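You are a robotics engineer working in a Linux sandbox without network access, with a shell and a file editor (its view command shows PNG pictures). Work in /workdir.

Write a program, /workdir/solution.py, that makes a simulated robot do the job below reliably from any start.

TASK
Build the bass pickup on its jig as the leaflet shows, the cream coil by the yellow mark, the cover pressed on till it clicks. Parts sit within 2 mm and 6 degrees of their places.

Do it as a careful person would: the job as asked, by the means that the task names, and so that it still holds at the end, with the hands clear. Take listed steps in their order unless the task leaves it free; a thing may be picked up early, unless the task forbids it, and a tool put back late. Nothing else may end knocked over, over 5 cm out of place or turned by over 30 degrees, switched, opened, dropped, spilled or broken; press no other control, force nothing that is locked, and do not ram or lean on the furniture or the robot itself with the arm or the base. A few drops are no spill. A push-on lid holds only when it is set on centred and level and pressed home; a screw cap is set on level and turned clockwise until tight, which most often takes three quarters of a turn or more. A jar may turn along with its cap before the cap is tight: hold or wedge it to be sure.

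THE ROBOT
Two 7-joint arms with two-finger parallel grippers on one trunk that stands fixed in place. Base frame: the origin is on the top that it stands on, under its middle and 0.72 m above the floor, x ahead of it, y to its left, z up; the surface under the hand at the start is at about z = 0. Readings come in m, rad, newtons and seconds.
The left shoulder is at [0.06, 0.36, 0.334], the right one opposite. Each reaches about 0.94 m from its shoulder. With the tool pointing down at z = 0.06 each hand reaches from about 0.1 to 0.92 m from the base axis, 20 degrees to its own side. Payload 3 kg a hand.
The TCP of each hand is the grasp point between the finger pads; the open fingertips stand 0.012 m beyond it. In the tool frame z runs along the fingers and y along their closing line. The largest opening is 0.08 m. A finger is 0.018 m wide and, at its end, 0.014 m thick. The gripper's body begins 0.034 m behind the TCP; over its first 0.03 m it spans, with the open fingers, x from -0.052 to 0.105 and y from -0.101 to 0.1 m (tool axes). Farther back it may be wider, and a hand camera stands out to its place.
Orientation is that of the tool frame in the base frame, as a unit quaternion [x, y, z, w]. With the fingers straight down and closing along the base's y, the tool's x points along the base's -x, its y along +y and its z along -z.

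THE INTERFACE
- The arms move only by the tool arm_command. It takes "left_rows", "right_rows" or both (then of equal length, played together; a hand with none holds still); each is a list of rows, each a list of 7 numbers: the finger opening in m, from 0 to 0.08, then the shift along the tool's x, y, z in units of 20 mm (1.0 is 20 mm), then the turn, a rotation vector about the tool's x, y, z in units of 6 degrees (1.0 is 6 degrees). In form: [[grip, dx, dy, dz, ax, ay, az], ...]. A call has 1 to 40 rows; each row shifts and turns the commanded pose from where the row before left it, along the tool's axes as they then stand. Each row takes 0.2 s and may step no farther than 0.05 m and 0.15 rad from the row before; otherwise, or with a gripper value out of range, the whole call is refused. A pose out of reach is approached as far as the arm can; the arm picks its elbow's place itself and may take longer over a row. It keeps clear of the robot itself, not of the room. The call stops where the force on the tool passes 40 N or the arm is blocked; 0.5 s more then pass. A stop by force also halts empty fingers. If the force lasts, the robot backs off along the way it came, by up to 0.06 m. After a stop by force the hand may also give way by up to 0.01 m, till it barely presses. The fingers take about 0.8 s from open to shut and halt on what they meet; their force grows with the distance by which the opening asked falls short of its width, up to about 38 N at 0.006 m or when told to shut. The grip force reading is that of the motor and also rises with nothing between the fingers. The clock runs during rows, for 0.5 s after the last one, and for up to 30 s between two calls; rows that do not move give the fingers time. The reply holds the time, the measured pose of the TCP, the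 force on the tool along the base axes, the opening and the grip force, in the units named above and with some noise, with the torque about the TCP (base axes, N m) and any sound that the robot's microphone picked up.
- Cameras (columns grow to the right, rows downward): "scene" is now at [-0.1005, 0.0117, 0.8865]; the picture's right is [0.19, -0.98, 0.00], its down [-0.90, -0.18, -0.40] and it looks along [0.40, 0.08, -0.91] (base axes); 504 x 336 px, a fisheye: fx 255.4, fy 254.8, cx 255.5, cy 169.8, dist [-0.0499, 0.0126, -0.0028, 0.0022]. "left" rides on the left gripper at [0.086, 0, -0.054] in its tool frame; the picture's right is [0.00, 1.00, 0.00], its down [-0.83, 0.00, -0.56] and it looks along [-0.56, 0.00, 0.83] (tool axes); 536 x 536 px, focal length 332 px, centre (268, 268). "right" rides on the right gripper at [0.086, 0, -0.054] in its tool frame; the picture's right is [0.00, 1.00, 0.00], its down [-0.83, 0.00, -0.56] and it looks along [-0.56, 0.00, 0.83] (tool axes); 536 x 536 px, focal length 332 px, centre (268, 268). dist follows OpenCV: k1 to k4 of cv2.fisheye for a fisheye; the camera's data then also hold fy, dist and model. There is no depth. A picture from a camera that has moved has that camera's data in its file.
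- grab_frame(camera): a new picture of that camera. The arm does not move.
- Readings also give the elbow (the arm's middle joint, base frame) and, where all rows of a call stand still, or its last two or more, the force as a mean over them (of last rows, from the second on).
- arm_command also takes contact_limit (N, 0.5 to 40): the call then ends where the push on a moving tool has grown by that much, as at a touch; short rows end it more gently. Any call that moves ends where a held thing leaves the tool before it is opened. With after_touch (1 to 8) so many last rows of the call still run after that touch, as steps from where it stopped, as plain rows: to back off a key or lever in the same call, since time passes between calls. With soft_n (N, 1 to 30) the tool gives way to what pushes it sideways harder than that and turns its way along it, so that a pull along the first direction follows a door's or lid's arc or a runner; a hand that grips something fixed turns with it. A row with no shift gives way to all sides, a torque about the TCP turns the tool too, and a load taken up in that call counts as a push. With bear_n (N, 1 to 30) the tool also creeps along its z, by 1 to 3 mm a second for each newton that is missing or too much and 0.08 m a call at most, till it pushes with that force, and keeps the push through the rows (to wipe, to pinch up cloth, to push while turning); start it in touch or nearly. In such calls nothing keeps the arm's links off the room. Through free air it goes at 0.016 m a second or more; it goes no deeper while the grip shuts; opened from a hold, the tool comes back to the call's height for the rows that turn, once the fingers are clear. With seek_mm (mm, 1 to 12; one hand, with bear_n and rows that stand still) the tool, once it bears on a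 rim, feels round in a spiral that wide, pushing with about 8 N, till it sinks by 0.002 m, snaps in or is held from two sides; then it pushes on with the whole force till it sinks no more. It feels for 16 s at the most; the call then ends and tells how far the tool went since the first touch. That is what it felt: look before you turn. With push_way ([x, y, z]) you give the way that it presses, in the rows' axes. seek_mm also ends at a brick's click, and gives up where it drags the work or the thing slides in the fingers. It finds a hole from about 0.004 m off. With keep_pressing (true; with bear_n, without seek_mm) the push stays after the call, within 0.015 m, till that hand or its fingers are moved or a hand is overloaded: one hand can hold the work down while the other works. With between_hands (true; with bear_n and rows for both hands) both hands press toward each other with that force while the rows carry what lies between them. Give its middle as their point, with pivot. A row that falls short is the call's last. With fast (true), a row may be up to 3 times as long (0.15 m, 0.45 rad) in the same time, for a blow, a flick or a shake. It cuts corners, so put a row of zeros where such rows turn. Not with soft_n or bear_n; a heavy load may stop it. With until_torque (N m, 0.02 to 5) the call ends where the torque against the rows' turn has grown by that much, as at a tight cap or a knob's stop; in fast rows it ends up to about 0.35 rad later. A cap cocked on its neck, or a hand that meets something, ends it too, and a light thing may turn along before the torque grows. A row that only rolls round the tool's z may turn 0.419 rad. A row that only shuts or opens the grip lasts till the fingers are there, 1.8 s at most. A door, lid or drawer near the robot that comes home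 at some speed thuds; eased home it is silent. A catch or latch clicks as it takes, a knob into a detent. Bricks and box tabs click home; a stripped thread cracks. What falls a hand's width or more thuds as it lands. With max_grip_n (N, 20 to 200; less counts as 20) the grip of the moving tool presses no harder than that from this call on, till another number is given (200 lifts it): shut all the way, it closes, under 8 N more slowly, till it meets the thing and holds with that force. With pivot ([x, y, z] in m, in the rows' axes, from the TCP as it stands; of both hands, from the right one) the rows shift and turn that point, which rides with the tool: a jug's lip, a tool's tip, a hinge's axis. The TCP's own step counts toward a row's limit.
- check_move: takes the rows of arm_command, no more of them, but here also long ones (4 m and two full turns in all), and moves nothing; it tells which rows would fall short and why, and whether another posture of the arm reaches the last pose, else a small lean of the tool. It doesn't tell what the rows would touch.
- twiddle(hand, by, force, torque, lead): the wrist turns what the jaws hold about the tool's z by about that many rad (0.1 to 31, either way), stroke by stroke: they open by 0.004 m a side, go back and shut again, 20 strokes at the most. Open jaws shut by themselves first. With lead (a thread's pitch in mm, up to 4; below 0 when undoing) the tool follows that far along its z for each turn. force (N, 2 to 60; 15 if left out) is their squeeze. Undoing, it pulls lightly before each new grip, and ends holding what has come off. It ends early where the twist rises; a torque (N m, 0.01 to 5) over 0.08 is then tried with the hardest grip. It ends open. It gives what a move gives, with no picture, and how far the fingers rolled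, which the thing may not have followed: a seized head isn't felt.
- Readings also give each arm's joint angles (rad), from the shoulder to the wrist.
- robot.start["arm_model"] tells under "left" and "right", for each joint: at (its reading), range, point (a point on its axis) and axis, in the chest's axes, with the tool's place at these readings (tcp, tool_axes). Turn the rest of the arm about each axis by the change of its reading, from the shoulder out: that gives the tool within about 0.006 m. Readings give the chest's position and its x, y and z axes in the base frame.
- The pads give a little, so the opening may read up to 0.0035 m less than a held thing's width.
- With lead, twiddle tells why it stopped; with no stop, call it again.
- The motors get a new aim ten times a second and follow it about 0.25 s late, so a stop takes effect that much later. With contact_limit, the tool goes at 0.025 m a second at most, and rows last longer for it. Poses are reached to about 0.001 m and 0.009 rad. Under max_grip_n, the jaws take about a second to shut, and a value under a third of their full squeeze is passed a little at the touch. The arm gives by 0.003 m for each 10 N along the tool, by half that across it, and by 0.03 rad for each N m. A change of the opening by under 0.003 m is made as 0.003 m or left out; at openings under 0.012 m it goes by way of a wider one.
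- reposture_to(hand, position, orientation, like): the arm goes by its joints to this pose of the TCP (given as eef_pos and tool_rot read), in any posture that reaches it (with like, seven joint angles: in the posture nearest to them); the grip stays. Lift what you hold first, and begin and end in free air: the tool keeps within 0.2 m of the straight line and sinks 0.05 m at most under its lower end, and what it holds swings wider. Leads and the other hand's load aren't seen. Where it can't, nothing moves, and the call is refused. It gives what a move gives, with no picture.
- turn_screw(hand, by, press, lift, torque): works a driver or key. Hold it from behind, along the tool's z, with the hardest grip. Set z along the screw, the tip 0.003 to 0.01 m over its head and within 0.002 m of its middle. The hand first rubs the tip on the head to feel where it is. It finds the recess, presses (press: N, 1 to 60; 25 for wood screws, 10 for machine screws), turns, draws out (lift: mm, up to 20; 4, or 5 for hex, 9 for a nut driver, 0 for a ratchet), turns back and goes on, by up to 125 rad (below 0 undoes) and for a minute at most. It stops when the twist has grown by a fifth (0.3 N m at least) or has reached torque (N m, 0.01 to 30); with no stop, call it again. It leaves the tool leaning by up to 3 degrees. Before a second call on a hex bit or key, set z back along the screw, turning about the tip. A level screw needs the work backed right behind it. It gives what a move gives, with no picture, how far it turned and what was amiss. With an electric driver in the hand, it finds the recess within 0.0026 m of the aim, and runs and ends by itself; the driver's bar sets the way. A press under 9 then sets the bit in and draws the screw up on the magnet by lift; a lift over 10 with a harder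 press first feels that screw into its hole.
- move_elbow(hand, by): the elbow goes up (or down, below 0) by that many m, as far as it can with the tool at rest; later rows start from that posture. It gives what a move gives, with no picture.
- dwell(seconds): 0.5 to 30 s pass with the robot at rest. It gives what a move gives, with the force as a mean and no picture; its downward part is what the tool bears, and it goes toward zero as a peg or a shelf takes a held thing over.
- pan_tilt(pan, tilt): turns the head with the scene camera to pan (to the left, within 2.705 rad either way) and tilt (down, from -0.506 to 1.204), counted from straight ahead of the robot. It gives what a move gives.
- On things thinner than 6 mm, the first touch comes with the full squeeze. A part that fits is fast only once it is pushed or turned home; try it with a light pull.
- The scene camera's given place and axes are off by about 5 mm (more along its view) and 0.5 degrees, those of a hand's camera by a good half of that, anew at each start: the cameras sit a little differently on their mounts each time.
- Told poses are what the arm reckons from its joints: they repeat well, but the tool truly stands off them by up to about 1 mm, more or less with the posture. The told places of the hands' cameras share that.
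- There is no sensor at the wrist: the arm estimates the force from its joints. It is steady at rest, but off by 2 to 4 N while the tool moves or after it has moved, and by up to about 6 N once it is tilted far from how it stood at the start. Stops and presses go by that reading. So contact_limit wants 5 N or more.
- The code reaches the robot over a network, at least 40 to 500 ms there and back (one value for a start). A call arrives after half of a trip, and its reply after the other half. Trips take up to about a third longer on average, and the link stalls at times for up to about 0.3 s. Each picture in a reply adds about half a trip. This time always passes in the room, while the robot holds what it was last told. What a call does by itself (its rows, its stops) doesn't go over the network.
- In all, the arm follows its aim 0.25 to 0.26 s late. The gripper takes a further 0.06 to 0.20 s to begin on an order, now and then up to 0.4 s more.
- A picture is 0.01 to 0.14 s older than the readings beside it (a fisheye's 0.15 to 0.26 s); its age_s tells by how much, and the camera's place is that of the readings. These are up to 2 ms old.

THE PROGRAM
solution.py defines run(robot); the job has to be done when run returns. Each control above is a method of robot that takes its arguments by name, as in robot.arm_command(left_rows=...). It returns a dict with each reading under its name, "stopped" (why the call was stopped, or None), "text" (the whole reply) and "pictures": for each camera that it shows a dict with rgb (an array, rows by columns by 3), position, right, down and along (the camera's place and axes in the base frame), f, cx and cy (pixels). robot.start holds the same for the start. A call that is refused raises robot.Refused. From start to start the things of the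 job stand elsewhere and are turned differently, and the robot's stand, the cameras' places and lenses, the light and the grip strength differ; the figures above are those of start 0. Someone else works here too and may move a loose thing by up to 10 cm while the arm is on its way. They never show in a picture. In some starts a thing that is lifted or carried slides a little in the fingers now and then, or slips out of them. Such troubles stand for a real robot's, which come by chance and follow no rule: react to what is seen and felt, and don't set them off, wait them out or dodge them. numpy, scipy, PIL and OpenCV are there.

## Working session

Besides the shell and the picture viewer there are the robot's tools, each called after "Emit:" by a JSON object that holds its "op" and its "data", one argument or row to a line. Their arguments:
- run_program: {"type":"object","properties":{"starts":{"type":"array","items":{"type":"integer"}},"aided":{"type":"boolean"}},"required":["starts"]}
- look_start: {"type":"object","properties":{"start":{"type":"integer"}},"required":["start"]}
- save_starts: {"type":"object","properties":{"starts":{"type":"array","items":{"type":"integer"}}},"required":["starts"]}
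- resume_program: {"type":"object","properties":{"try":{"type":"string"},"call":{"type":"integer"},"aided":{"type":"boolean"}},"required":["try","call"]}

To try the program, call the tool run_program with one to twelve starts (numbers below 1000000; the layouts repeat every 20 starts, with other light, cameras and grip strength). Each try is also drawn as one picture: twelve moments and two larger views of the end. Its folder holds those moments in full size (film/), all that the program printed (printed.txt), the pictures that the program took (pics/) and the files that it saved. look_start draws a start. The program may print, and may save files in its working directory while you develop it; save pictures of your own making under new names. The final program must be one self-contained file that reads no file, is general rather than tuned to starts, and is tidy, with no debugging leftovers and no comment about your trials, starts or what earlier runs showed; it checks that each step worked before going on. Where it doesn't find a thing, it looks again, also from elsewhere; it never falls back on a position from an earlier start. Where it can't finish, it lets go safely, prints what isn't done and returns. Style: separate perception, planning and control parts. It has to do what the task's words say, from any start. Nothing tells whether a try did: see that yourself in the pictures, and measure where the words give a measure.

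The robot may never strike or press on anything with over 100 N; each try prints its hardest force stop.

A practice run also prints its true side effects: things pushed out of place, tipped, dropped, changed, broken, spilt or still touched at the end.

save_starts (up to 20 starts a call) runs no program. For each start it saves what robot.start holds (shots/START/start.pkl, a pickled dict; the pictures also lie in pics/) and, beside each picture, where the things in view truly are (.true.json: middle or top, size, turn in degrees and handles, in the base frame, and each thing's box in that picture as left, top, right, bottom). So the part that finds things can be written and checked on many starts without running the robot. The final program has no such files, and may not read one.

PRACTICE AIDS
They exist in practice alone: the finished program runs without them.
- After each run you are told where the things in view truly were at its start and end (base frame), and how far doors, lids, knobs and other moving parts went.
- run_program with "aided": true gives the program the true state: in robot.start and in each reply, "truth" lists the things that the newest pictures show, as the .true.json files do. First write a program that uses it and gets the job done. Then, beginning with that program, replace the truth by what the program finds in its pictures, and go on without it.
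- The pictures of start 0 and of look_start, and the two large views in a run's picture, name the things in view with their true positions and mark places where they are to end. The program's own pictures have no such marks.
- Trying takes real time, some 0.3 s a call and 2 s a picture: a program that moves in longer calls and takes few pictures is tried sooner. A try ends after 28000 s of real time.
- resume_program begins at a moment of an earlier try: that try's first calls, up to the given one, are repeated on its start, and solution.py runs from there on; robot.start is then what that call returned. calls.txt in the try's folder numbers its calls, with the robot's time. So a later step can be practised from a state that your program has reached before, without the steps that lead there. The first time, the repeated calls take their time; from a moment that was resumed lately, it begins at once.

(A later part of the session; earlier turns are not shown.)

```bash
cd /workdir && cat src/c_vision.py src/d_finding.py
```

```text
# ======================================================================== perception: matching edges

def sample(image, pixels):
    """The image's values at fractional pixel positions (zero outside of it)."""
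    flat = np.asarray(pixels, np.float32).reshape(-1, 2)
    padded = np.concatenate([flat, np.zeros((-len(flat) % 256, 2), np.float32)]).reshape(-1, 256, 2)
    values = cv2.remap(image, padded, None, cv2.INTER_LINEAR).reshape(len(padded) * 256, -1)
    return values[:len(flat)].reshape(*np.shape(pixels)[:-1], -1)


def blur(image, sigma):
    return cv2.GaussianBlur(image, (0, 0), sigma)


def gradients(image):
    return [cv2.Scharr(image, cv2.CV_32F, dx, 1 - dx, scale=1 / 32) for dx in (1, 0)]


def edge_field(gx, gy, floor):
    """Edge directions as doubled angles: of length one on a clear edge, near zero in noise."""
    xx, yy, xy = (gx * gx).sum(-1), (gy * gy).sum(-1), (gx * gy).sum(-1)
    strength = xx + yy
    total = 0.5 * strength + 0.5 * cv2.dilate(strength, np.ones((3, 3), np.uint8)) + floor
    return np.dstack([(xx - yy) / total, 2 * xy / total])


def tint(rgb):
    """Brightness, redness and yellowness on a logarithmic scale."""
    red, green, blue = cv2.split(np.log(rgb + 10))
    return np.dstack([(red + green + blue) / 3, 3 * (red - green), red + green - 2 * blue])


def camera_pose(picture):
    pose = shift(*picture["position"])
    pose[:3, :3] = Rotation.from_matrix(np.column_stack([picture["right"], picture["down"], picture["along"]])).as_matrix()
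    return pose


class Camera:
    """Where a hand camera is told to sit on its tool, the correction found for that, and how it shows grey."""

    def __init__(self, picture, tool):
        self.mount = inverse(tool) @ camera_pose(picture)
        self.correction = np.eye(4)
        self.grey = np.zeros(3, np.float32)
        self.calibrated = False


class View:
    """A hand camera's picture, prepared for matching edges."""

    def __init__(self, picture, camera, tool_position, gap):
        self.camera = camera
        self.tool = camera_pose(picture) @ inverse(camera.mount)
        self.tool[:3, 3] = tool_position
        self.focal, self.centre = picture["f"], np.array([picture["cx"], picture["cy"]]) - 0.5
        self.rgb = np.asarray(picture["rgb"], np.float32)
        tone = np.sqrt(blur(self.rgb, 0.7) + 6.0)
        red, green, blue = cv2.split(tone)
        self.tone = np.dstack([tone.mean(-1), blur(red - green, 0.8), blur((red + green) / 2 - blue, 0.8)])
        self.gx, self.gy = gradients(self.tone)
        self.noise = float(np.median((self.gx ** 2 + self.gy ** 2).sum(-1)[::3, ::3])) + 2e-4
        self.tint = tint(blur(self.rgb, 0.9))
        self.free = np.zeros(self.rgb.shape[:2], np.float32)
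        self.free[4:-24, 4:-4] = 1
        self._cover(self.tool @ fingers(gap))
        columns, rows = np.meshgrid(*(np.arange(n, dtype=np.float32) for n in self.rgb.shape[1::-1]))
        rays = unit(np.dstack([columns - self.centre[0], rows - self.centre[1], np.full_like(rows, self.focal)]))
        self.steep = rays @ self.pose[2, :3] < -0.55
        self._fields = {0: edge_field(self.gx, self.gy, 8 * self.noise) * self.free[..., None]}

    @property
    def pose(self):
        return self.tool @ self.camera.mount @ self.camera.correction

    def project(self, points):
        local = carry(inverse(self.pose), points)
        return local[..., :2] / np.maximum(local[..., 2:], 0.005) * self.focal + self.centre

    def unproject(self, pixel, heights):
        """The points at several heights that a pixel may show."""
        eye = self.pose
        ray = eye[:3, :3] @ np.r_[pixel - self.centre, self.focal]
        return eye[:3, 3] + np.outer((heights - eye[2, 3]) / min(ray[2], -1.0), ray)

    def field(self, sigma):
        if sigma not in self._fields:
            self._fields[sigma] = blur(self._fields[0], sigma) * np.float32(np.hypot(1.0, sigma / 1.3))
        return self._fields[sigma]

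    def without(self, boxes):
        """The same view, blind to what the boxes cover."""
        view = copy.copy(self)
        view._cover(boxes)
        return view

    def _cover(self, boxes):
        covered = np.zeros(self.free.shape, np.uint8)
        for block in boxes:
            pixels = np.clip(self.project(corners_of(block)), -4000, 4000)
            cv2.fillConvexPoly(covered, cv2.convexHull(np.round(pixels).astype(np.int32)), 1)
        self.free = self.free * (1 - cv2.dilate(covered, np.ones((7, 7), np.uint8)))


def outline(view, edges, poses):
    """For one pose or many: the edge samples' places, pixels, picture normals and visibility."""
    turned = np.swapaxes(poses[..., :3, :3], -1, -2)
    points, tangents = edges[:, :3] @ turned + poses[..., None, :3, 3], edges[:, 3:6] @ turned
    to_eye = unit(view.pose[:3, 3] - points)
    facing = np.maximum((edges[:, 6:9] @ turned * to_eye).sum(-1), (edges[:, 9:12] @ turned * to_eye).sum(-1))
    radius = edges[:, 12:]
    if radius.any():
        across = np.cross(tangents, to_eye)
        points = points + radius * unit(across)
        facing = np.where(radius[:, 0] != 0, np.linalg.norm(across, axis=-1) - 0.1, facing)
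    pixels = view.project(points)
    along = unit(view.project(points + 0.2 * MM * tangents) - pixels)
    seen = np.clip((facing - 0.08) / 0.15, 0, 1) * sample(view.free, pixels)[..., 0]
    return points, pixels, along[..., ::-1] * [1, -1], seen


def agreement(views, edges, poses, sigma=0):
    """How well the pictures' edges follow the model's, from about 0 (chance) to 1."""
    total = weight = 0.0
    for view in views:
        _, pixels, normals, seen = outline(view, edges, poses)
        field = sample(view.field(sigma), pixels)
        nx, ny = normals[..., 0], normals[..., 1]
        total = total + (seen * np.minimum(field[..., 0] * (nx * nx - ny * ny) + field[..., 1] * 2 * nx * ny, 1)).sum(-1)
        weight = weight + seen.sum(-1)
    return total / np.maximum(weight, 0.3 * len(edges) * min(len(views), 3))


def tint_at(views, points):
    """The median tint of the points, against the jig's grey."""
    tints = []
    for view in views:
        pixels = view.project(points)
        tints += list((sample(view.tint, pixels) - view.camera.grey)[sample(view.free, pixels)[:, 0] > 0.9])
    return np.median(tints, 0) if tints else np.full(3, np.nan)


def edge_offsets(view, pixels, normals, reach):
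    """Along each normal: how far off the nearest clear edge is in pixels, and how clear it is."""
    steps = np.arange(-reach - 0.5, reach + 0.75, 0.5)
    probes = pixels[:, None] + steps[:, None] * normals[:, None]
    gx, gy = sample(view.gx, probes), sample(view.gy, probes)
    nx, ny = normals[:, None, :1], normals[:, None, 1:]
    across, along = ((gx * nx + gy * ny) ** 2).sum(-1), ((gy * nx - gx * ny) ** 2).sum(-1)
    clear = np.maximum(across - 2 * along, 0) / (across + along + 8 * view.noise) * sample(view.free, probes)[..., 0]
    slope = ndimage.convolve1d(np.sqrt(across), [0.25, 0.5, 0.25], axis=1, mode="nearest")
    before, here, after = slope[:, :-2], slope[:, 1:-1], slope[:, 2:]
    clear = clear[:, 1:-1] * ((here >= before) & (here > after))
    best = np.arange(len(pixels)), (clear * here ** 0.3 * np.exp(-0.7 * (steps[1:-1] / reach) ** 2)).argmax(1)
    peak = 0.25 * (before - after)[best] / np.minimum((before - 2 * here + after)[best], -1e-9)
    return steps[1:-1][best[1]] + np.clip(peak, -0.25, 0.25), clear[best]


def edge_equations(view, edges, pose, reach):
    """Weighted linear equations that tie edge offsets to small moves of the part and the camera."""
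    points, pixels, normals, seen = outline(view, edges, pose)
    offsets, clear = edge_offsets(view, pixels, normals, reach)
    weights = np.sqrt(seen * clear / (1 + (offsets / (0.45 * reach)) ** 2) ** 2)
    eye = view.pose
    in_camera, in_part = carry(inverse(eye), points), carry(inverse(pose), points)
    depth = in_camera[:, 2:]
    pull = np.c_[normals, -(normals * in_camera[:, :2]).sum(1, keepdims=True) / depth] * view.focal / depth
    pull_on_part = pull @ eye[:3, :3].T @ pose[:3, :3]
    by_part = np.c_[pull_on_part, np.cross(in_part, pull_on_part)]
    by_camera = -np.c_[pull, np.cross(in_camera, pull)]
    return by_part * weights[:, None], by_camera * weights[:, None], offsets * weights


def leeway(x, y, z, about_x, about_y, about_z):
    """How far a pose may be off along its own axes (mm) and about them (degrees)."""
    return np.maximum(np.r_[np.array([x, y, z]) * MM, np.radians([about_x, about_y, about_z])], 1e-7)


def refine(views, edges, pose, slack, prior=None, reaches=(4, 3, 2, 1.5, 1.5)):
    """Pulls a pose that is nearly right onto the pictures' edges."""
    prior = pose if prior is None else prior
    for reach in reaches:
        by_part, _, offsets = map(np.concatenate, zip(*(edge_equations(view, edges, pose, reach) for view in views)))
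        step = np.linalg.solve(by_part.T @ by_part + np.diag(slack ** -2.0),
                               by_part.T @ offsets - step_of(inverse(prior) @ pose) / slack ** 2)
        pose = pose @ nudge(step)
    return pose


def search(views, edges, pose, slack, sigmas=(3, 3, 1.5, 1.5), count=160):
    """Finds the best match near a rough pose by sampling ever more narrowly around it."""
    random = np.random.default_rng(0)
    edges = edges[random.permutation(len(edges))[:90]]
    mean, spread = np.zeros(6), np.eye(6)
    for sigma in sigmas:
        trials = np.vstack([mean, random.multivariate_normal(mean, spread, count)])
        moves = np.tile(np.eye(4), (len(trials), 1, 1))
        moves[:, :3, 3] = trials[:, :3] * slack[:3]
        moves[:, :3, :3] = Rotation.from_rotvec(trials[:, 3:] * slack[3:]).as_matrix()
        scores = agreement(views, edges, pose @ moves, sigma) - 0.002 * (trials ** 2).sum(1)
        best = trials[np.argsort(-scores)[:count // 10]]
        spread = 0.7 * (best - mean).T @ (best - mean) / len(best) + 0.15 * spread
        mean = best[:len(best) // 2].mean(0)
    return pose @ nudge(mean * slack)


def calibrate(camera, views, edges, pose, slack):
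    """Fits the camera's correction and a fixed thing's pose to views from several sides."""
    prior, slack = pose, np.r_[slack, leeway(4, 4, 4, 0.5, 0.5, 0.5)]
    for reach in (16, 12, 9, 6, 4, 3, 2, 1.5, 1.5, 1.5):
        by_part, by_camera, offsets = map(np.concatenate, zip(*(edge_equations(view, edges, pose, reach) for view in views)))
        both = np.c_[by_part, by_camera]
        drift = np.r_[step_of(inverse(prior) @ pose), step_of(camera.correction)]
        step = np.linalg.solve(both.T @ both + np.diag(slack ** -2.0), both.T @ offsets - drift / slack ** 2)
        pose, camera.correction = pose @ nudge(step[:6]), camera.correction @ nudge(step[6:])
    return pose


# ======================================================================== perception: finding things

@dataclass(eq=False)
class Thing:
    part: Part
    pose: np.ndarray
    score: float = 1.0

    @property
    def place(self):
        return self.pose[:2, 3]

    @property
    def boxes(self):
        return self.pose @ self.part.boxes

    @property
    def lying(self):
        return self.part in POLES and tilt_of(self.pose) > 45

    @property
    def on_side(self):
        return self.part in FLAT_PARTS and abs(self.pose[2, 1]) > abs(self.pose[2, 2])


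class Grid:
    """Square cells over a level area."""

    def __init__(self, middle, half, cell):
        self.cell, self.corner = cell, np.asarray(middle) - half
        self.shape = tuple(fft.next_fast_len(int(n)) for n in (2 * np.ones(2) * half / cell)[::-1])
        self.places = self.corner + np.dstack(np.indices(self.shape)[::-1]) * cell

    def lay(self, view, image, height):
        """The image as if painted on a level plane, and the cells that it shows."""
        to_camera = (inverse(view.pose) @ shift(*self.corner, height))[:3, [0, 1, 3]] * [self.cell, self.cell, 1]
        lens = np.array([[view.focal, 0, view.centre[0]], [0, view.focal, view.centre[1]], [0, 0, 1]])
        laid = cv2.warpPerspective(np.dstack([image, view.free * view.steep]), lens @ to_camera, self.shape[::-1],
                                   flags=cv2.INTER_LINEAR | cv2.WARP_INVERSE_MAP)
        rows, columns = np.ogrid[:self.shape[0], :self.shape[1]]
        ahead = to_camera[2, 0] * columns + to_camera[2, 1] * rows + to_camera[2, 2] > 0
        return laid[..., :-1], (cv2.erode(laid[..., -1], np.ones((5, 5), np.uint8)) > 0.99) & ahead

    def under(self, block):
        """The cells that a box lies over."""
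        mask = np.zeros(self.shape, np.uint8)
        cells = np.round((corners_of(block)[:, :2] - self.corner) / self.cell).astype(np.int32)
        return cv2.fillConvexPoly(mask, cv2.convexHull(cells), 1).astype(bool)

    def relief(self, things):
        """How high the things stand over each cell, in whole millimetres."""
        heights = np.zeros(self.shape, np.float32)
        for thing in things:
            for part_box in thing.boxes:
                heights = np.maximum(heights, self.under(part_box) * np.float32(round(corners_of(part_box)[:, 2].max() / MM)))
        for board in (thing for thing in things if thing.part is POLE_BOARD):
            for hole in carry(board.pose, np.c_[RACK_HOLES, np.zeros(len(RACK_HOLES))] * MM):
                heights[(np.linalg.norm(self.places - hole[:2], axis=-1) < 5 * MM) & (heights == 16)] = 8
        return heights


def levels_of(heights):
    levels, cells = np.unique(heights, return_counts=True)
    return levels[cells > 150]


def peaks_of(scores, floor):
    peaks = map(tuple, np.argwhere((scores == ndimage.maximum_filter(scores, 7)) & (scores > floor)))
    return sorted(peaks, key=lambda peak: -scores[peak])


def proposals(views, edges, levels, yaws, grid, count):
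    """Likely poses of a thing that rests at one of the levels, best first: its plan is slid over the grid."""
    spectra = []
    for level in levels:
        field, cover = np.zeros(grid.shape, np.complex64), np.zeros(grid.shape, np.float32)
        for view in views:
            tone, seen = grid.lay(view, view.tone, level + np.median(edges[:, 2]))
            field += edge_field(*gradients(tone), 14 * view.noise) @ [1, 1j] * seen
            cover += seen
        spectra.append(ndimage.fourier_gaussian(fft.fft2(field / (cover + 0.7)), 0.8))
    best, choice = np.full(grid.shape, -1, np.float32), np.zeros((*grid.shape, 2))
    for yaw in yaws:
        places, tangents = carry(turn("z", yaw), edges[:, :3]), carry(turn("z", yaw), edges[:, 3:6])
        template = np.zeros(grid.shape, np.complex64)
        np.add.at(template, tuple(np.round(places[:, 1::-1] / grid.cell).astype(int).T), -(tangents @ [1, 1j, 0]) ** 2)
        template = fft.fft2(template / len(edges)).conj()
        for level, spectrum in zip(levels, spectra):
            scores = fft.ifft2(spectrum * template).real
            choice[scores > best] = level, yaw
            best = np.maximum(best, scores)
    return [shift(*grid.places[peak], choice[peak][0]) @ turn("z", choice[peak][1]) for peak in peaks_of(best, 0.02)[:count]]


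def straight_edges(views, middle, half, longest):
    """The ends of straight edges in space, the surest first: lines in one view, at the heights that suit the others."""
    heights, shares, found = np.arange(2, 85, 2) * MM, np.linspace(0.05, 0.95, 8)[:, None], []
    for view in views:
        segments = cv2.createLineSegmentDetector().detect(np.uint8(15 * view.tone[..., 0]))[0]
        for segment in [] if segments is None else segments.reshape(-1, 2, 2):
            if np.linalg.norm(segment[1] - segment[0]) < 28 or sample(view.free, np.linspace(*segment, 9)).mean() < 0.5:
                continue
            first, last = (view.unproject(pixel, heights) for pixel in segment)
            ends = np.stack(np.broadcast_arrays(first[:, None], last), 2).reshape(-1, 2, 3)
            ends = ends[(np.linalg.norm(ends[:, 1] - ends[:, 0], axis=1) < longest) & (np.abs(ends[..., :2] - middle) < half).all((1, 2))]
            scores = np.zeros(len(ends))
            for other in views if len(ends) else []:
                start, end = np.split(other.project(ends), 2, axis=1)
                way = unit(end - start) @ [1, 1j]
                scores -= (sample(other.field(1.5), start + shares * (end - start)) @ [1, -1j] * way ** 2).real.mean(1)
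            found += [(scores[best], ends[best]) for best in np.argsort(-scores)[:1]]
    return [ends for _, ends in sorted(found, key=lambda item: -item[0])]


def merit(views, part, poses, sigma=0, every=1):
    """The agreement of a part's edges. Any long edge passes for the plain bar, so edges that run on count against that."""
    score = agreement(views, part.edges[::every], poses, sigma)
    if part is not BAR:
        return score
    beyond = [agreement(views, np.array(line((end * 38, side * 6, 6), (end * 50, side * 6, 6), [(0, 0, 1), (0, side, 0)])), poses, sigma)
              for end in (-1, 1) for side in (-1, 1)]
    return score - 0.4 * np.max(beyond, 0)


def along_edge(views, part, start, end):
    """The likeliest pose of a flat part, leaning or on its side, that has an edge on a line."""
    (x, y, z), span = end - start, np.linalg.norm(end - start)
    edge = shift(*(start + end) / 2) @ turn("z", np.degrees(np.arctan2(y, x))) @ turn("y", -np.degrees(np.arcsin(z / span)))
    sides = [(part.length, shift(0, part.width / 2, -height)) for height in (0, part.height)]
    sides += [(part.width, shift(0, part.length / 2, -part.top) @ turn("z", 90))]
    rolled = np.array([edge @ turn("z", way) @ turn("x", roll) for way in (0, 180) for roll in range(-90, 91, 6)])
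    slid = np.array([shift(share * (length - span)) @ side for length, side in sides for share in np.linspace(-0.5, 0.5, 7)])
    poses = (rolled[:, None] @ slid).reshape(-1, 4, 4)
    return poses[merit(views, part, poses, 3, every=len(part.edges) // 50).argmax()]


@dataclass
class Looks:
    """What it takes to accept a match: its agreement, and bounds on brightness, redness and yellowness."""
    agreement: float
    slack: np.ndarray
    low: tuple = (-9, -9, -9)
    high: tuple = (9, 9, 9)


LEVEL_SLACK = leeway(2, 2, 0, 0, 0, 2)
LOOKS = {
    JIG: Looks(0.22, LEVEL_SLACK, low=(-9, -9, 1.8), high=(9, 1.6, 9)),
    POLE_BOARD: Looks(0.42, LEVEL_SLACK),
    COIL_BOARD: Looks(0.42, LEVEL_SLACK),
    COVER: Looks(0.42, leeway(2, 2, 4, 5, 4, 2), low=(-9, -0.1, -9), high=(0.7, 0.6, 9)),
    RED: Looks(0.55, leeway(2, 3, 4, 14, 6, 2), low=(-9, 2, -9)),
    CREAM: Looks(0.55, leeway(2, 3, 4, 14, 6, 2), low=(0.1, 0.2, -9), high=(9, 1, 9)),
    PLATE: Looks(0.45, leeway(2, 2, 4, 4, 3, 2), low=(-9, 0.1, -9), high=(9, 0.95, 9)),
    BAR: Looks(0.40, leeway(2, 2, 4, 4, 3, 2), low=(-9, 0.28, -9), high=(9, 0.92, 9)),
}
POLE_SURE = 0.45


def right_colour(views, part, pose):
    if not len(part.spots):
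        return True
    seen = tint_at(views, carry(pose, part.spots))
    return np.all(seen > LOOKS[part].low) and np.all(seen < LOOKS[part].high)


def match(views, part, pose, slack):
    """The part as it fits the views best near a pose."""
    pose = refine(views, part.edges, search(views, part.edges, pose, slack), slack)
    return Thing(part, pose, agreement(views, part.edges, pose))


def boxes_of(things):
    return np.concatenate([thing.boxes for thing in things] + [[TABLE]])


def solids_of(things):
    """The boxes that no part can pass through: all but the jig's pins."""
    return np.concatenate([thing.boxes[:1] if thing.part is JIG else thing.boxes for thing in things] + [[TABLE]])


def walls_of(things):
    """Thin boxes along the things' sides, which hold their long edges."""
    sides = [solid @ turn("z", way) for solid in solids_of(things)[:-1] for way in range(0, 360, 90)]
    shares = [min(1.2 * MM / np.linalg.norm(side[:3, 0]), 1) for side in sides]
    return [side @ shift(1 - share) @ np.diag([share, 1, 1, 1]) for side, share in zip(sides, shares)]


def resting(thing, supports):
    """The pose in which a flat part comes to rest at its place: as low as the supports let its middle sink."""
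    grid = Grid(thing.place, 0.06, MM)
    clearances = np.full(grid.shape, np.inf)
    for part_box in thing.part.boxes:
        under = grid.under(thing.pose @ part_box @ shift(z=-1) @ np.diag([0.99, 0.97, 0, 1]))
        clearances[under] = np.minimum(clearances[under], part_box[2, 3] - part_box[2, 2])
    under = np.isfinite(clearances)
    rows = np.c_[grid.places[under] - thing.place, np.ones(under.sum())]
    plane = optimize.linprog(UP, -rows, (clearances - grid.relief(supports) * MM)[under], bounds=(-1, 1)).x
    normal = unit(np.r_[-plane[:2], 1])
    across = unit(np.cross(normal, thing.pose[:3, 0]))
    pose = shift(*thing.place + (thing.pose[:2, 2] - normal[:2]) * thing.part.height, plane[2])
    pose[:3, :3] = np.column_stack([np.cross(across, normal), across, normal])
    return pose


def settled(views, thing, supports):
    """The thing as it would rest on the supports, unless the views clearly speak against that."""
    rested = thing
    for _ in range(2):
        rested = match(views, thing.part, resting(rested, supports), leeway(1, 1, 0.05, 0.1, 0.1, 1))
    return rested if rested.score > 0.8 * thing.score else thing


def find_part(views, part, middle, half, supports, others, dropped=False):
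    """The best match for a part in an area, if it is good enough and doesn't run into other things."""
    if dropped:
        views = [view.without(walls_of(supports + others)) for view in views]
    grid = Grid(middle, half + part.length / 2, 1.5 * MM)
    top = part.edges[(part.edges[:, 12] == 0) & (part.edges[:, 8] > 0.5)]
    if part in (JIG, *BOARDS):
        poses = [pose @ turn("z", way) for pose in proposals(views, top, [0.0], range(0, 360, 2), grid, 6) for way in (0, 180)]
    else:
        poses = proposals(views, top, levels_of(grid.relief(supports)) * MM, range(0, 180, 3), grid, 10)
    found = [match(views, part, pose, LOOKS[part].slack) for pose in poses]
    if dropped:
        for ends in straight_edges(views, middle, half, part.length + 4 * MM)[:24]:
            rough = search(views, part.edges, along_edge(views, part, *ends), leeway(4, 3, 3, 6, 4, 4), sigmas=(4, 3, 3))
            found.append(match(views, part, rough, leeway(3, 1.5, 1.5, 4, 2, 2)))
    for thing in sorted(found, key=lambda thing: -merit(views, part, thing.pose)):
        if (thing.score > (0.25 if dropped else LOOKS[part].agreement) and right_colour(views, part, thing.pose)
                and separation(thing.boxes, solids_of(supports + others)).min() > -5 * MM):
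            return thing if part in (JIG, *BOARDS) else settled(views, thing, supports + others)
    return None


def metal_map(view):
    """How silver and how golden each pixel is."""
    light, red, yellow = cv2.split(view.tint - view.camera.grey)
    silver = 0.6 * light - np.minimum(2 * np.hypot(red - 0.38, yellow - 0.48), 1.2)
    return np.dstack([silver, np.clip(yellow - 0.8 * red - 0.4, 0, 1.2)])


def in_focus(grid, views, images, height):
    """The images averaged on a level plane, so that only what lies in it stays sharp; and how well it is seen."""
    total = cover = 0.0
    for view, image in zip(views, images):
        laid, seen = grid.lay(view, image, height)
        weight = (seen * np.clip(2 * cv2.blur(np.float32(seen), (25, 25)) - 1, 0.02, 1))[..., None]
        total, cover = total + weight * laid, cover + weight
    return blur(total / (cover + 1e-3), 1.0), np.clip(cover / 1.5, 0, 1)


def contrast(image, core, ring, strictness):
    """By how much a shape's core stands out from a ring around it, at every cell."""
    core_mean, ring_mean = (cv2.filter2D(image, -1, np.float32(shape / shape.sum())) for shape in (core, ring))
    return (0.7 * core_mean + 0.3 * cv2.erode(image, np.uint8(core))
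            - (1 - strictness) * ring_mean - strictness * cv2.dilate(image, np.uint8(ring)))


def pole_blobs(grid, views, images, level, room):
    """Spots that look like a pole piece standing or lying at a level: kind, pose, slack and contrast."""
    y, x = np.mgrid[-17:18, -17:18]
    image, seen = in_focus(grid, views, images, level + 22 * MM)
    scores = contrast(image, np.hypot(x, y) < 3.2, np.abs(np.hypot(x, y) - 6.8) < 0.5, 0.45) * seen * room
    for peak in peaks_of(scores.max(-1), 0.07)[:40]:
        yield POLES[scores[peak].argmax()], shift(*grid.places[peak], level + 11 * MM), leeway(1, 1, 0.2, 0, 0, 0), scores[peak].max()
    image, seen = in_focus(grid, views, images, level + 7 * MM)
    yaws, scores = np.arange(0, 180, 12), []
    for yaw in yaws:
        turned = (x + 1j * y) * np.exp(-1j * np.radians(yaw))
        along, across = np.abs(turned.real), np.abs(turned.imag)
        ring = np.abs(np.maximum(along - 14, across - 6.3)) < 0.5
        scores.append(contrast(image, (along < 9) & (across < 1.6), ring, 0.8) * seen * room)
    scores = np.stack(scores, 2)
    for peak in peaks_of(scores.max((2, 3)), 0.07)[:20]:
        way, kind = divmod(scores[peak].argmax(), 2)
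        pose = shift(*grid.places[peak], level + 4.75 * MM) @ turn("z", yaws[way]) @ turn("y", 90)
        yield POLES[kind], pose, leeway(0.2, 1, 1, 6, 0, 0), scores[peak].max()


def find_poles(views, middle, half, others):
    """The loose pole pieces in an area, on the table or on the other things, the surest first."""
    grid, images, found = Grid(middle, half + 20 * MM, MM), [metal_map(view) for view in views], []
    heights = grid.relief(others)
    for level in levels_of(heights):
        room = ndimage.maximum_filter(heights == level, 7) & (ndimage.maximum_filter(heights, 3) <= level)
        room = np.dstack([room, room])
        for jig in (thing for thing in others if thing.part is JIG):
            room[grid.under(jig.pose @ JIG_MARK), POLES.index(GOLD)] = False
        for part, pose, slack, score in pole_blobs(grid, views, images, level * MM, room):
            pose = refine(views, part.edges, pose, slack, reaches=(2, 1.5))
            found.append(Thing(part, pose, score + agreement(views, part.edges, pose)))
    return distinct(thing for thing in found if thing.score > POLE_SURE)


def distinct(things):
    """The things, the surest first, without those that are a second sighting of another."""
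    kept = []
    for thing in sorted(things, key=lambda thing: -thing.score):
        if all(np.linalg.norm(thing.place - other.place) > (9 if thing.score > 0.8 * other.score else 12) * MM for other in kept):
            kept.append(thing)
    return kept


def second_look(views, thing):
    """The thing as close views show it, or None if the last of them doesn't."""
    if thing.part in POLES:
        slack = leeway(0.2, 1.5, 1.5, 5, 0, 0) if thing.lying else leeway(1.5, 1.5, 0.3, 0, 0, 0)
    else:
        slack = leeway(2, 2, 0.3, 0, 0, 2) if tilt_of(thing.pose) < 2 else leeway(2, 2, 1, 2, 1, 2)
    seen = match(views, thing.part, thing.pose, slack)
    return seen if agreement(views[-1:], thing.part.edges, seen.pose) > (0.25 if thing.part in POLES else 0.35) else None


def in_hand(view, held):
    """A held thing, posed in the tool frame, as the view shows it: it may have slid between the pads."""
    if held.part in POLES:
        slacks = leeway(0.02, 0.02, 0.5, 0, 0, 0), leeway(0.02, 0.02, 5, 0, 0, 0)
    else:
        slacks = leeway(0.5, 0.1, 0.2, 0.1, 0.5, 0.1), leeway(4, 0.1, 4, 0.1, 6, 0.1)
    stayed, slid = (match([view], held.part, view.tool @ held.pose, slack) for slack in slacks)
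    best = slid if slid.score > stayed.score + 0.08 else stayed
    return Thing(held.part, inverse(view.tool) @ best.pose, best.score)


def bore_filled(views, part, seat):
    """Whether the top of a pole piece of the right colour shows at its seat."""
    _, red, yellow = tint_at(views, carry(seat, part.spots))
    return yellow - 0.8 * red > 0.7 if part is GOLD else red < 1 and yellow - 0.8 * red < 0.7


def on_seat(views, part, seat):
    """The part as it shows near its seat, or None."""
    if part in POLES:
        top = part.edges[part.edges[:, 2] > 10.5 * MM]
        slack = leeway(0.3, 0.3, 2, 0, 0, 0)
        pose = refine(views, top, search(views, top, seat, slack), slack)
        return Thing(part, pose, agreement(views, top, pose)) if bore_filled(views, part, seat) else None
    thing = match(views, part, seat, leeway(1, 1, 1.5, 2, 2, 1.5))
    return thing if thing.score > 0.3 and right_colour(views, part, thing.pose) else None
```

```bash
cd /workdir && cat src/e_kinematics.py src/f_planning.py
```

```text
# ======================================================================== planning: what the arms reach

class Kinematics:
    """One arm's joints, as the robot describes them."""

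    def __init__(self, start, side):
        model = start["arm_model"][side]
        chest = shift(*start["chest position"])
        chest[:3, :3] = np.transpose(start["chest axes"])
        self.zero = np.array(model["at"])
        self.low, self.high = np.transpose(model["range"])
        self.points = carry(chest, model["point"])
        self.axes = unit(np.array(model["axis"]) @ chest[:3, :3].T)
        tool = shift(*model["tcp"])
        tool[:3, :3] = Rotation.from_matrix(np.transpose(model["tool_axes"])).as_matrix()
        self.tool = chest @ tool
        self.shoulder, self.sense = self.points[0], np.sign(self.axes[0, 2])
        self.inward = -np.sign(self.shoulder[1])

    def forward(self, joints):
        """The tool's pose, and a point on each joint's axis with that axis."""
        pose, points, axes = np.eye(4), [], []
        for point, axis, change in zip(self.points, self.axes, joints - self.zero):
            points.append(carry(pose, point))
            axes.append(pose[:3, :3] @ axis)
            joint = nudge(np.r_[point, axis * change])
            joint[:3, 3] -= joint[:3, :3] @ point
            pose = pose @ joint
        return pose @ self.tool, np.array(points), np.array(axes)

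    def bearing(self, point):
        return np.degrees(np.arctan2(point[1] - self.shoulder[1], point[0] - self.shoulder[0]))

    def heading(self, pose):
        """The pose's heading, counted so that it never jumps within the wrist's range."""
        middle = self.bearing(pose[:3, 3]) - self.sense * np.degrees(self.low[6] + self.high[6]) / 2
        return middle + wrap(heading_of(pose) - middle)

    def awkwardness(self, pose):
        """How far the hand is turned from facing across the table, in quarter turns."""
        return abs(self.heading(pose) - 90 * self.inward) / 90

    def posture(self, pose):
        """Joint angles that reach the pose with the elbow up, or None."""
        bearing = self.bearing(pose[:3, 3])
        base, roll = np.radians([bearing, bearing - self.heading(pose)]) * self.sense
        margin = np.array([0.1, 0.1, 0.1, 0.06, 0.1, 0.1, 0.15])
        low, high = self.low + margin, self.high - margin
        low[3] = 0.95
        for swing in (0.0, 0.5, -0.5):
            joints = np.array([base - swing, 0.2, swing, 2.2, 0.0, 0.7, roll])
            for _ in range(40):
                reached, points, axes = self.forward(joints)
                twist = cv2.Rodrigues(pose[:3, :3] @ reached[:3, :3].T)[0].ravel()
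                error = np.r_[pose[:3, 3] - reached[:3, 3], 0.3 * twist]
                if np.linalg.norm(error) < 1e-4:
                    return joints
                jacobian = np.vstack([np.cross(axes, reached[:3, 3] - points).T, 0.3 * axes.T])
                step = jacobian.T @ np.linalg.solve(jacobian @ jacobian.T + 1e-4 * np.eye(6), error)
                joints = np.clip(joints + step * min(1.0, 0.3 / np.abs(step).max()), low, high)
        return None


# ======================================================================== planning: the leaflet and the bench

@dataclass(eq=False)
class Step:
    """One part of the leaflet. tips: the fingertips' height on the part; floor: how low they may go on the jig;
    release: the opening that lets the part go."""
    part: Part
    seat: np.ndarray
    tips: float
    floor: float
    release: float


def leaflet():
    lines = [(PLATE, (0, 0, 20), 0.5, 20.3, 56), (BAR, (0, 0, 22), 2, 22.3, 14.3),
             (CREAM, (0, -12, 28), 2, 28.5, 31), (RED, (0, 12, 28), 5, 42, 31)]
    lines += [(part, (x, y, 33), 1.5, 45, 16) for part, y in ((SILVER, -12), (GOLD, 12)) for x in BORES]
    lines += [(COVER, (0, 0, 21), 8, 21, 64)]
    return [Step(part, shift(*np.array(seat) * MM), *np.array(lengths) * MM) for part, seat, *lengths in lines]


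DEPTH = 0.21


def backdrop(place):
    """The room beyond the parts, which the hands leave to the leaflets and the microphone."""
    stands = shift(DEPTH) @ turn("y", 24) @ box((0, 100), (-250, 620), (-20, 300))
    return shift(*place) @ np.array([stands, box((165, 215), (-220, -160), (220, 600))])


class Bench:
    """What is known of the things on the table."""

    def __init__(self, shoulders):
        self.shoulders = np.array(shoulders)[:, :2]
        self.jig, self.loose, self.done = None, [], []
        self.backdrop = backdrop(HUB - [0.06, 0])
        self.last_seen, self.misses = {}, []

    @property
    def fitted(self):
        return [Thing(step.part, self.jig.pose @ step.seat) for step in self.done]

    @property
    def supports(self):
        return [self.jig, *self.fitted, *self.of(*BOARDS)] if self.jig else []

    def of(self, *parts):
        return [thing for thing in self.loose if thing.part in parts]

    def things(self, apart_from=None):
        return self.supports + [thing for thing in self.loose if thing.part not in BOARDS and thing is not apart_from]

    def obstacles(self, apart_from=None):
        return np.concatenate([self.backdrop, boxes_of(self.things(apart_from))])

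    def forget(self, thing):
        self.loose.remove(thing)
        self.last_seen[thing.part] = thing.place

    def doubtful(self, margin):
        return [thing for thing in self.of(*FLAT_PARTS) if thing.part in self.last_seen and thing.score < LOOKS[thing.part].agreement + margin]

    def misses_at(self, thing):
        return sum(np.linalg.norm(place - thing.place) < 4 * MM for place, _ in self.misses)

    def take_stock(self, views, middle, half):
        """Brings what is known of an area up to date."""
        def inside(thing):
            return np.all(np.abs(thing.place - middle) < half)

        if not views:
            return
        beyond = np.array([max(middle[0] + half[0] - self.jig.place[0] - DEPTH, 0), 0])
        middle, half = middle - beyond / 2, half - beyond / 2
        self.loose = [thing for thing in self.loose if thing.part in BOARDS or not inside(thing)]
        for part in BOARDS + FLAT_PARTS:
            if part in BOARDS or self.wanted(part):
                supports = [thing for thing in self.supports if thing.part is not part]
                others = [thing for thing in self.loose if thing.part not in (part, *BOARDS, *POLES)]
                found = find_part(views, part, middle, half, supports, others, part in self.last_seen and not self.of(part))
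                for old in self.of(part):
                    if found and inside(old):
                        old.score = min(old.score, agreement(views, part.edges, old.pose, 1.5) + 0.25)
                self._keep_best([part], [found] if found else [])
        self._keep_best(POLES, find_poles(views, middle, half, [thing for thing in self.things() if thing not in self.of(*POLES)]))

    def wanted(self, part):
        return (len(BORES) if part in POLES else 1) - sum(step.part is part for step in self.done)

    def _keep_best(self, parts, found):
        fitted = [thing for thing in self.fitted if thing.part in parts]
        sightings = distinct(thing for thing in self.of(*parts) + found if self.misses_at(thing) < 4
                             and all(distance(thing.pose, other.pose) > 12 * MM for other in fitted))
        self.loose = [thing for thing in self.loose if thing.part not in parts]
        for part in parts:
            self.loose += [thing for thing in sightings if thing.part is part][:self.wanted(part)]


# ======================================================================== planning: ways and viewpoints

CRUISE = 0.095
HUB = np.array([0.30, 0.0])
TILE, NEARBY, SPOT = np.array([(0.16, 0.17), (0.12, 0.13), (0.06, 0.06)])
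WRIST = np.array([0, 0, -0.21])
HAND_RIM = np.array(patch((0,), range(-100, 101, 25), -40) + patch((-20, 20), range(-95, 96, 19), -80)
                    + patch((-52, 80, 105), (-21, 21), -50)) * MM


def elbow_room(bench, kinematics, tool):
    """By how much the hand keeps off the arms' columns and the wrist stays within its arm's range."""
    rim = np.linalg.norm(carry(tool, HAND_RIM)[:, None, :2] - bench.shoulders, axis=-1).min()
    wrist = carry(tool, WRIST)[:2]
    stretch = np.linalg.norm(wrist - kinematics.shoulder[:2])
    return min(rim - 0.101, np.linalg.norm(wrist - bench.shoulders, axis=-1).min() - 0.15, stretch - 0.28, 0.8 - stretch)


def hand_fits(bench, kinematics, tool, obstacles):
    return elbow_room(bench, kinematics, tool) > 0 and separation(tool @ HAND, obstacles).min() > 3 * MM


def glide(kinematics, start, end):
    """Poses from start to end, about a row apart, that turn the way that the wrist can."""
    first, last = (np.r_[pose[:3, 3], kinematics.heading(pose),
                         step_of(inverse(tool_down(pose[:3, 3], heading_of(pose))) @ pose)] for pose in (start, end))
    change = last - first
    count = int(np.ceil(max(np.linalg.norm(change[:3]) / 0.039, np.hypot(change[3], np.degrees(np.linalg.norm(change[4:]))) / 7.7, 1)))
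    return [tool_down(state[:3], state[3]) @ nudge(state[4:]) for state in np.linspace(first, last, count + 1)[1:]]


def routes(bench, kinematics, start, end):
    """Free ways between two poses above the things, the plainest first."""
    def placed(pose, position):
        return shift(*position - pose[:3, 3]) @ pose

    hub, obstacles = np.r_[HUB, max(start[2, 3], end[2, 3])], bench.obstacles()
    allowance = min(elbow_room(bench, kinematics, start), 0) - MM
    for stops in ([], [placed(end, start[:3, 3])], [placed(start, end[:3, 3])], [placed(start, hub), placed(end, hub)]):
        route = [pose for a, b in zip([start, *stops], [*stops, end]) for pose in glide(kinematics, a, b)]
        if (min(elbow_room(bench, kinematics, pose) for pose in route) > allowance
                and separation(np.concatenate([pose @ HAND for pose in route]), obstacles).min() > 0):
            yield route


def tiles_around(place):
    """Middles of areas that together cover the table, the nearest first."""
    middles = [HUB + [x, y] for x in (-0.14, 0.1) for y in (-0.5, -0.25, 0, 0.25, 0.5)]
    return sorted(middles, key=lambda middle: np.linalg.norm(middle - place))


def in_sight(eye, points):
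    """Which points a hand camera sees well: near, from above and clear of the fingers."""
    x, y, z = carry(inverse(eye), points).T
    span = np.linalg.norm(points - eye[:3, 3], axis=1)
    return (np.abs(x) < 0.74 * z) & (y > -0.74 * z) & (y < np.where(np.abs(x) < 0.3 * z, 0.6, 0.3) * z) & (span < 0.31)


def viewpoints(bench, kinematics, mount, middle, half, views):
    """Tool poses that would add to what the views show of an area, the most telling first."""
    points = Grid(middle, half, 0.02).places.reshape(-1, 2) + 0.01
    points = points[np.linalg.norm(points[:, None] - bench.shoulders, axis=-1).min(1) > 0.12]
    points = np.c_[points, np.full(len(points), 0.015)]
    counts = sum((in_sight(view.pose, points) for view in views), np.zeros(len(points), int))
    worth = np.array([1, 0.8, 0.5, 0.15, 0])[np.minimum(counts, 4)] / len(points)
    offers, obstacles = [], bench.obstacles()
    for x, y, heading in itertools.product(np.arange(-0.2, 0.21, 0.04), np.arange(-0.24, 0.25, 0.04), range(0, 360, 45)):
        tool = tool_down([*middle + [x, y], min(0.085 + 0.6 * half[0], 0.165)], heading, 12)
        eye = tool @ mount
        if elbow_room(bench, kinematics, tool) > 0.03 and all(distance(eye, view.pose) > 0.07 for view in views):
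            ease = 1 - 0.05 * kinematics.awkwardness(tool) - np.linalg.norm(eye[:2, 3] - middle)
            offers.append((worth @ in_sight(eye, points) * ease, tool))
    for gain, tool in sorted(offers, key=lambda offer: -offer[0]):
        if gain > 0.05 and separation(tool @ HAND, obstacles).min() > 0.015 and kinematics.posture(tool) is not None:
            yield tool


def facing_jig(bench, kinematics, swing, pitch):
    """A tool pose for a close look at the jig, swung from the line of its length."""
    heading = 90 * kinematics.inward + wrap(yaw_of(bench.jig.pose) - 90, 180) + swing * kinematics.inward
    tool = tool_down(np.zeros(3), heading, pitch)
    return shift(*np.r_[bench.jig.place, JIG.height] - carry(tool, [0.02, 0, 0.081])) @ tool


# ======================================================================== planning: grasps and places

TO_JIG, TO_OTHER_HAND, TO_TABLE = "to the jig", "to the other hand", "to the table"


@dataclass
class Grasp:
    """A way to take a thing. basis: the frame on the thing along whose z the hand comes; hold: the tool's pose in it."""
    thing: Thing
    basis: np.ndarray
    hold: np.ndarray
    pitch: float
    width: float
    onward: str
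    cost: float
    slant: float = 0.0
    opening: float = 0.0

    def tool(self, back=0.0):
        return self.thing.pose @ self.basis @ raised(self.hold, back)


def pinch(heading, along, tips, pitch):
    """A tool pose whose pads meet a part that far along the heading, their lowest corner at the height tips."""
    sine, cosine = np.sin(np.radians(pitch)), np.cos(np.radians(pitch))
    return turn("z", heading) @ tool_down([along + 8 * MM * sine, 0, tips + FINGERTIP * cosine + 9 * MM * abs(sine)], 0, pitch)


def flat_grasps(thing, tips):
    """Across the width, or across the height of a part that lies on its side.
    A part that is rolled, or held by its very end, has to be laid down and taken anew."""
    part, roll = thing.part, np.degrees(np.arctan2(*thing.pose[2, 1:3]))
    quarter = 90 * round(roll / 90)
    width, height = (part.height, part.width) if thing.on_side else (part.width, part.height)
    shares = [0] * int(abs(roll - quarter) < 12) + [0.5, 1] * int(abs(roll - quarter) > 5)
    for share, heading, along, pitch, lift in itertools.product(shares, (0, 180), range(-45, 46, 9), range(-24, 25, 8), (0, 2, 4, 7)):
        overhang = abs(along) * MM - part.length / 2
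        if overhang < 2.5 * MM and tips + lift * MM < height - 3.9 * MM:
            basis = shift(z=part.height / 2) @ turn("x", -quarter - share * (roll - quarter)) @ shift(z=-height / 2)
            onward = TO_TABLE if share or quarter or overhang > -7.5 * MM else TO_JIG
            cost = 3 * (onward == TO_TABLE) + 4 * share + (along / 17) ** 2 + abs(pitch) / 6 + lift / 2
            yield Grasp(thing, basis, pinch(heading, along * MM, tips + lift * MM, pitch), pitch, width, onward, cost)


def standing_grasps(thing, tips):
    for heading, along, pitch in itertools.product(range(0, 360, 15), (-4, 0, 4), (-24, -12, 0, 12, 24)):
        yield Grasp(thing, np.eye(4), pinch(heading, along * MM, tips, pitch), pitch, thing.part.width, TO_JIG,
                    abs(along) / 3 + abs(pitch) / 6)


def lying_grasps(thing):
    """By one end, for the other hand to take the other end; failing that, anyhow, to lay it down elsewhere."""
    across, lengthwise = thing.part.width, thing.part.height
    ways = [(0, -10, across, across, TO_OTHER_HAND, 3)]
    ways += [(0, along, across, across, TO_TABLE, 9) for along in (-10, 0, 10)]
    ways += [(skew, 0, across, 17 * MM, TO_TABLE, 11) for skew in (-20, 20)]
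    ways += [(90, along, lengthwise, lengthwise, TO_TABLE, 9 + abs(along) / 5) for along in (-6, 0, 6)]
    for (skew, along, width, span, onward, cost), heading, pitch in itertools.product(ways, (0, 180), range(-24, 33, 8)):
        if abs(pitch) <= 8 or onward == TO_TABLE:
            yield Grasp(thing, turn("y", -90), pinch(heading + skew, along * MM, -3.7 * MM, pitch), pitch, width, onward,
                        cost + abs(pitch) / 6, span - width)


def squared(held):
    """A pose in the tool frame as the closing fingers leave it: centred and flat on the pads."""
    return shift(held[0, 3], 0, held[2, 3]) @ turn("y", np.degrees(np.arctan2(held[0, 2], held[2, 2])))


def lowest(boxes):
    return min(corners_of(part_box)[:, 2].min() for part_box in boxes)


def letting_go(bench, kinematics, step, held, obstacles):
    """The tool pose that brings a held part as near to its seat as the fingers can go, or None."""
    options = [bench.jig.pose @ step.seat @ turn("z", way) @ inverse(held) for way in (0, 180)]
    for tool in sorted(options, key=kinematics.awkwardness):
        tool = raised(tool, max(step.floor - lowest(tool @ FINGER), 0))
        if (hand_fits(bench, kinematics, tool, obstacles) and separation(tool @ fingers(step.release), obstacles).min() > -0.7 * MM
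                and kinematics.posture(tool) is not None):
            return tool
    return None


def grasps(bench, kinematics, things, step, aside=False):
    """The grasps that an arm has room for on any of the things, the best first."""
    offers = []
    for thing in things:
        ways = (lying_grasps(thing) if thing.lying else standing_grasps(thing, step.tips) if thing.part in POLES
                else flat_grasps(thing, step.tips))
        for grasp in ways:
            tool = grasp.tool()
            room = elbow_room(bench, kinematics, tool)
            if room > 0:
                missed = sum(distance(tool, other) < 6 * MM and angle(tool, other) < 25 for _, other in bench.misses)
                cost = grasp.cost + kinematics.awkwardness(tool) + 8 * max(1 - room / 0.016, 0) ** 2 + 3 * missed + bench.misses_at(thing)
                offers += [(cost + extra, margin * MM, grasp) for margin, extra in ((5, 0), (3, 1), (1.5, 3), (0.3, 6))]
    obstacles = {thing: bench.obstacles(thing) for thing in things}
    for cost, margin, grasp in sorted(offers, key=lambda offer: offer[0]):
        if grasp.opening:
            continue
        opening = grasp.width + grasp.slant + 2.4 * margin + 2 * MM
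        stretch = np.diag([1 + margin / 0.012, 1, 1, 1])
        swept = stretch @ np.concatenate([fingers(grasp.width), fingers(opening + 2 * margin)])
        tool, near = grasp.tool(), obstacles[grasp.thing]
        if (all(separation(grasp.tool(back) @ swept, near).min() > 0 for back in (0, 0.015))
                and all(hand_fits(bench, kinematics, pose, near) for pose in (tool, at_least(grasp.tool(0.03), CRUISE)))):
            grasp.opening, grasp.cost, grasp.onward = opening, cost, TO_TABLE if aside else grasp.onward
            held = squared(inverse(tool) @ grasp.thing.pose)
            if kinematics.posture(tool) is not None and (
                    grasp.onward != TO_JIG or letting_go(bench, kinematics, step, held, near) is not None):
                yield grasp


def free_spots(bench, kinematics, held, pitch):
    """Tool poses that lay a held thing on the bare table, the roomiest first."""
    obstacles, offers = bench.obstacles(), []
    for x, y, swing in itertools.product(np.arange(-0.16, 0.13, 0.02), np.arange(-0.18, 0.19, 0.03), (90, 0)):
        tool = tool_down([*HUB + [x, y], 0], swing * kinematics.inward, pitch)
        tool = raised(tool, -min(lowest(tool @ held.boxes), lowest(tool @ FINGER)))
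        room = separation(tool @ np.concatenate([held.boxes, fingers(held.part.width + 0.02)]), obstacles[:-1]).min()
        if room > 4 * MM and hand_fits(bench, kinematics, tool, obstacles):
            offers.append((0.05 * np.hypot(x, y) - min(room, 0.03) - min(elbow_room(bench, kinematics, tool), 0.03), tool))
    return (tool for _, tool in sorted(offers, key=lambda offer: offer[0]) if kinematics.posture(tool) is not None)
```

```bash
cd /workdir && cat src/g_control.py
```

```text
# ======================================================================== control: one arm

WIDE_OPEN = 0.08
TOUCH = 8.0


class Slipped(Setback):
    """A thing has left the fingers."""

    def __init__(self, thing):
        super().__init__(f"the {thing.part.name} slipped out of the fingers")
        self.thing = thing


class Arm:
    """Moves one arm and keeps track of its readings, of the pose that it was last told and of what it holds."""

    def __init__(self, robot, side):
        self.robot, self.side = robot, side
        self.kinematics = Kinematics(robot.start, side)
        self.opening, self.held, self.parked, self.pose = WIDE_OPEN, None, False, None
        self._read(robot.start)
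        self.aim = self.pose
        self.camera = Camera(robot.start["pictures"][side], self.pose)

    def _read(self, reply):
        self.text, before = reply.get("text") or "", self.pose
        self.pose = shift(*reply[f"{self.side}_eef_pos"])
        self.pose[:3, :3] = Rotation.from_quat(reply[f"{self.side}_tool_rot"]).as_matrix()
        self.gap, self.joints = reply[f"{self.side}_finger_gap"], reply[f"{self.side}_joint angles"]
        self.force = np.array(reply.get(f"{self.side}_mean force", reply[f"{self.side}_contact_force"]))
        arrived = not reply.get("stopped") and "out of reach" not in self.text
        if not arrived:
            self.aim = self.pose
        if self.held and (self.gap < 3 * MM or "left the tool" in self.text):
            behind = shift(*np.clip((before - self.pose)[:3, 3] / 2, -0.05, 0.05))
            lost, self.held = Thing(self.held.part, behind @ self.pose @ self.held.pose), None
            raise Slipped(lost)
        return arrived

    def _rows(self, poses, stride, swing):
        rows, start = [], self.aim
        for pose in poses:
            way = step_of(inverse(start) @ pose)
            count = int(np.ceil(max(distance(start, pose) / stride, angle(start, pose) / swing, 1e-6)))
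            for i in range(count):
                step = step_of(inverse(nudge(way * i / count)) @ nudge(way * (i + 1) / count))
                rows.append([float(self.opening), *(step[:3] / 0.02).tolist(), *(np.degrees(step[3:]) / 6).tolist()])
            start = pose
        return rows

    def follow(self, poses, stride=0.04, **limits):
        """Goes through the poses on straight lines and tells whether it got to the end."""
        rows = self._rows(poses, stride, 8)
        self.aim = poses[-1]
        return all(self._read(self.robot.arm_command(**{f"{self.side}_rows": rows[first:first + 40]}, **limits))
                   for first in range(0, len(rows), 40))

    def can_follow(self, poses):
        rows = self._rows(poses[::-1][::len(poses) // 40 + 1][::-1], 1.0, 180)
        return "every row is in reach" in self.robot.check_move(**{f"{self.side}_rows": rows})["text"]

    def move(self, *poses, stride=0.04):
        if not self.follow(poses, stride):
            raise Setback(f"the {self.side} arm was stopped on its way")

    def feel(self, pose, stride):
        """Goes toward a pose until the tool touches something, and tells how far short of it that was."""
        return 0.0 if self.follow([pose], stride, contact_limit=TOUCH) else distance(self.pose, pose)

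    def grip(self, opening):
        self.opening, self.held = opening, None
        self.follow([self.aim] * 3)

    def let_go(self, opening, sway=0.0):
        """Opens and eases off upward. Fingers that rub on something leave it behind if they sway along it as they rise."""
        self.grip(opening)
        self.move(*(raised(self.aim, i * MM) @ shift(sway * (-1) ** i) for i in range(9)), stride=0.004)

    def reposture(self, pose, posture=None):
        """Goes a long way through free air, into a known posture."""
        posture = self.kinematics.posture(pose) if posture is None else posture
        reply = self.robot.reposture_to(hand=self.side, position=pose[:3, 3].tolist(), like=posture.tolist(),
                                        orientation=Rotation.from_matrix(pose[:3, :3]).as_quat().tolist())
        self.aim = pose
        if not self._read(reply):
            raise Setback(f"the {self.side} arm was stopped on its way")

    def untwist(self):
        """Unwinds the shoulder, which long turns of the hand can wind up."""
        high = at_least(self.aim, 0.15)
        if abs(self.joints[2]) > 1.25 and self.kinematics.posture(high) is not None:
            self.move(high)
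            with contextlib.suppress(self.robot.Refused):
                self.reposture(high)

    def look(self):
        """Takes a view with the arm at rest. Further moves count from where it has come to rest."""
        self._read(self.robot.dwell(seconds=0.5))
        self.aim = self.pose
        picture = self.robot.grab_frame(camera=self.side)["pictures"][self.side]
        return View(picture, self.camera, self.pose[:3, 3], self.gap)
```

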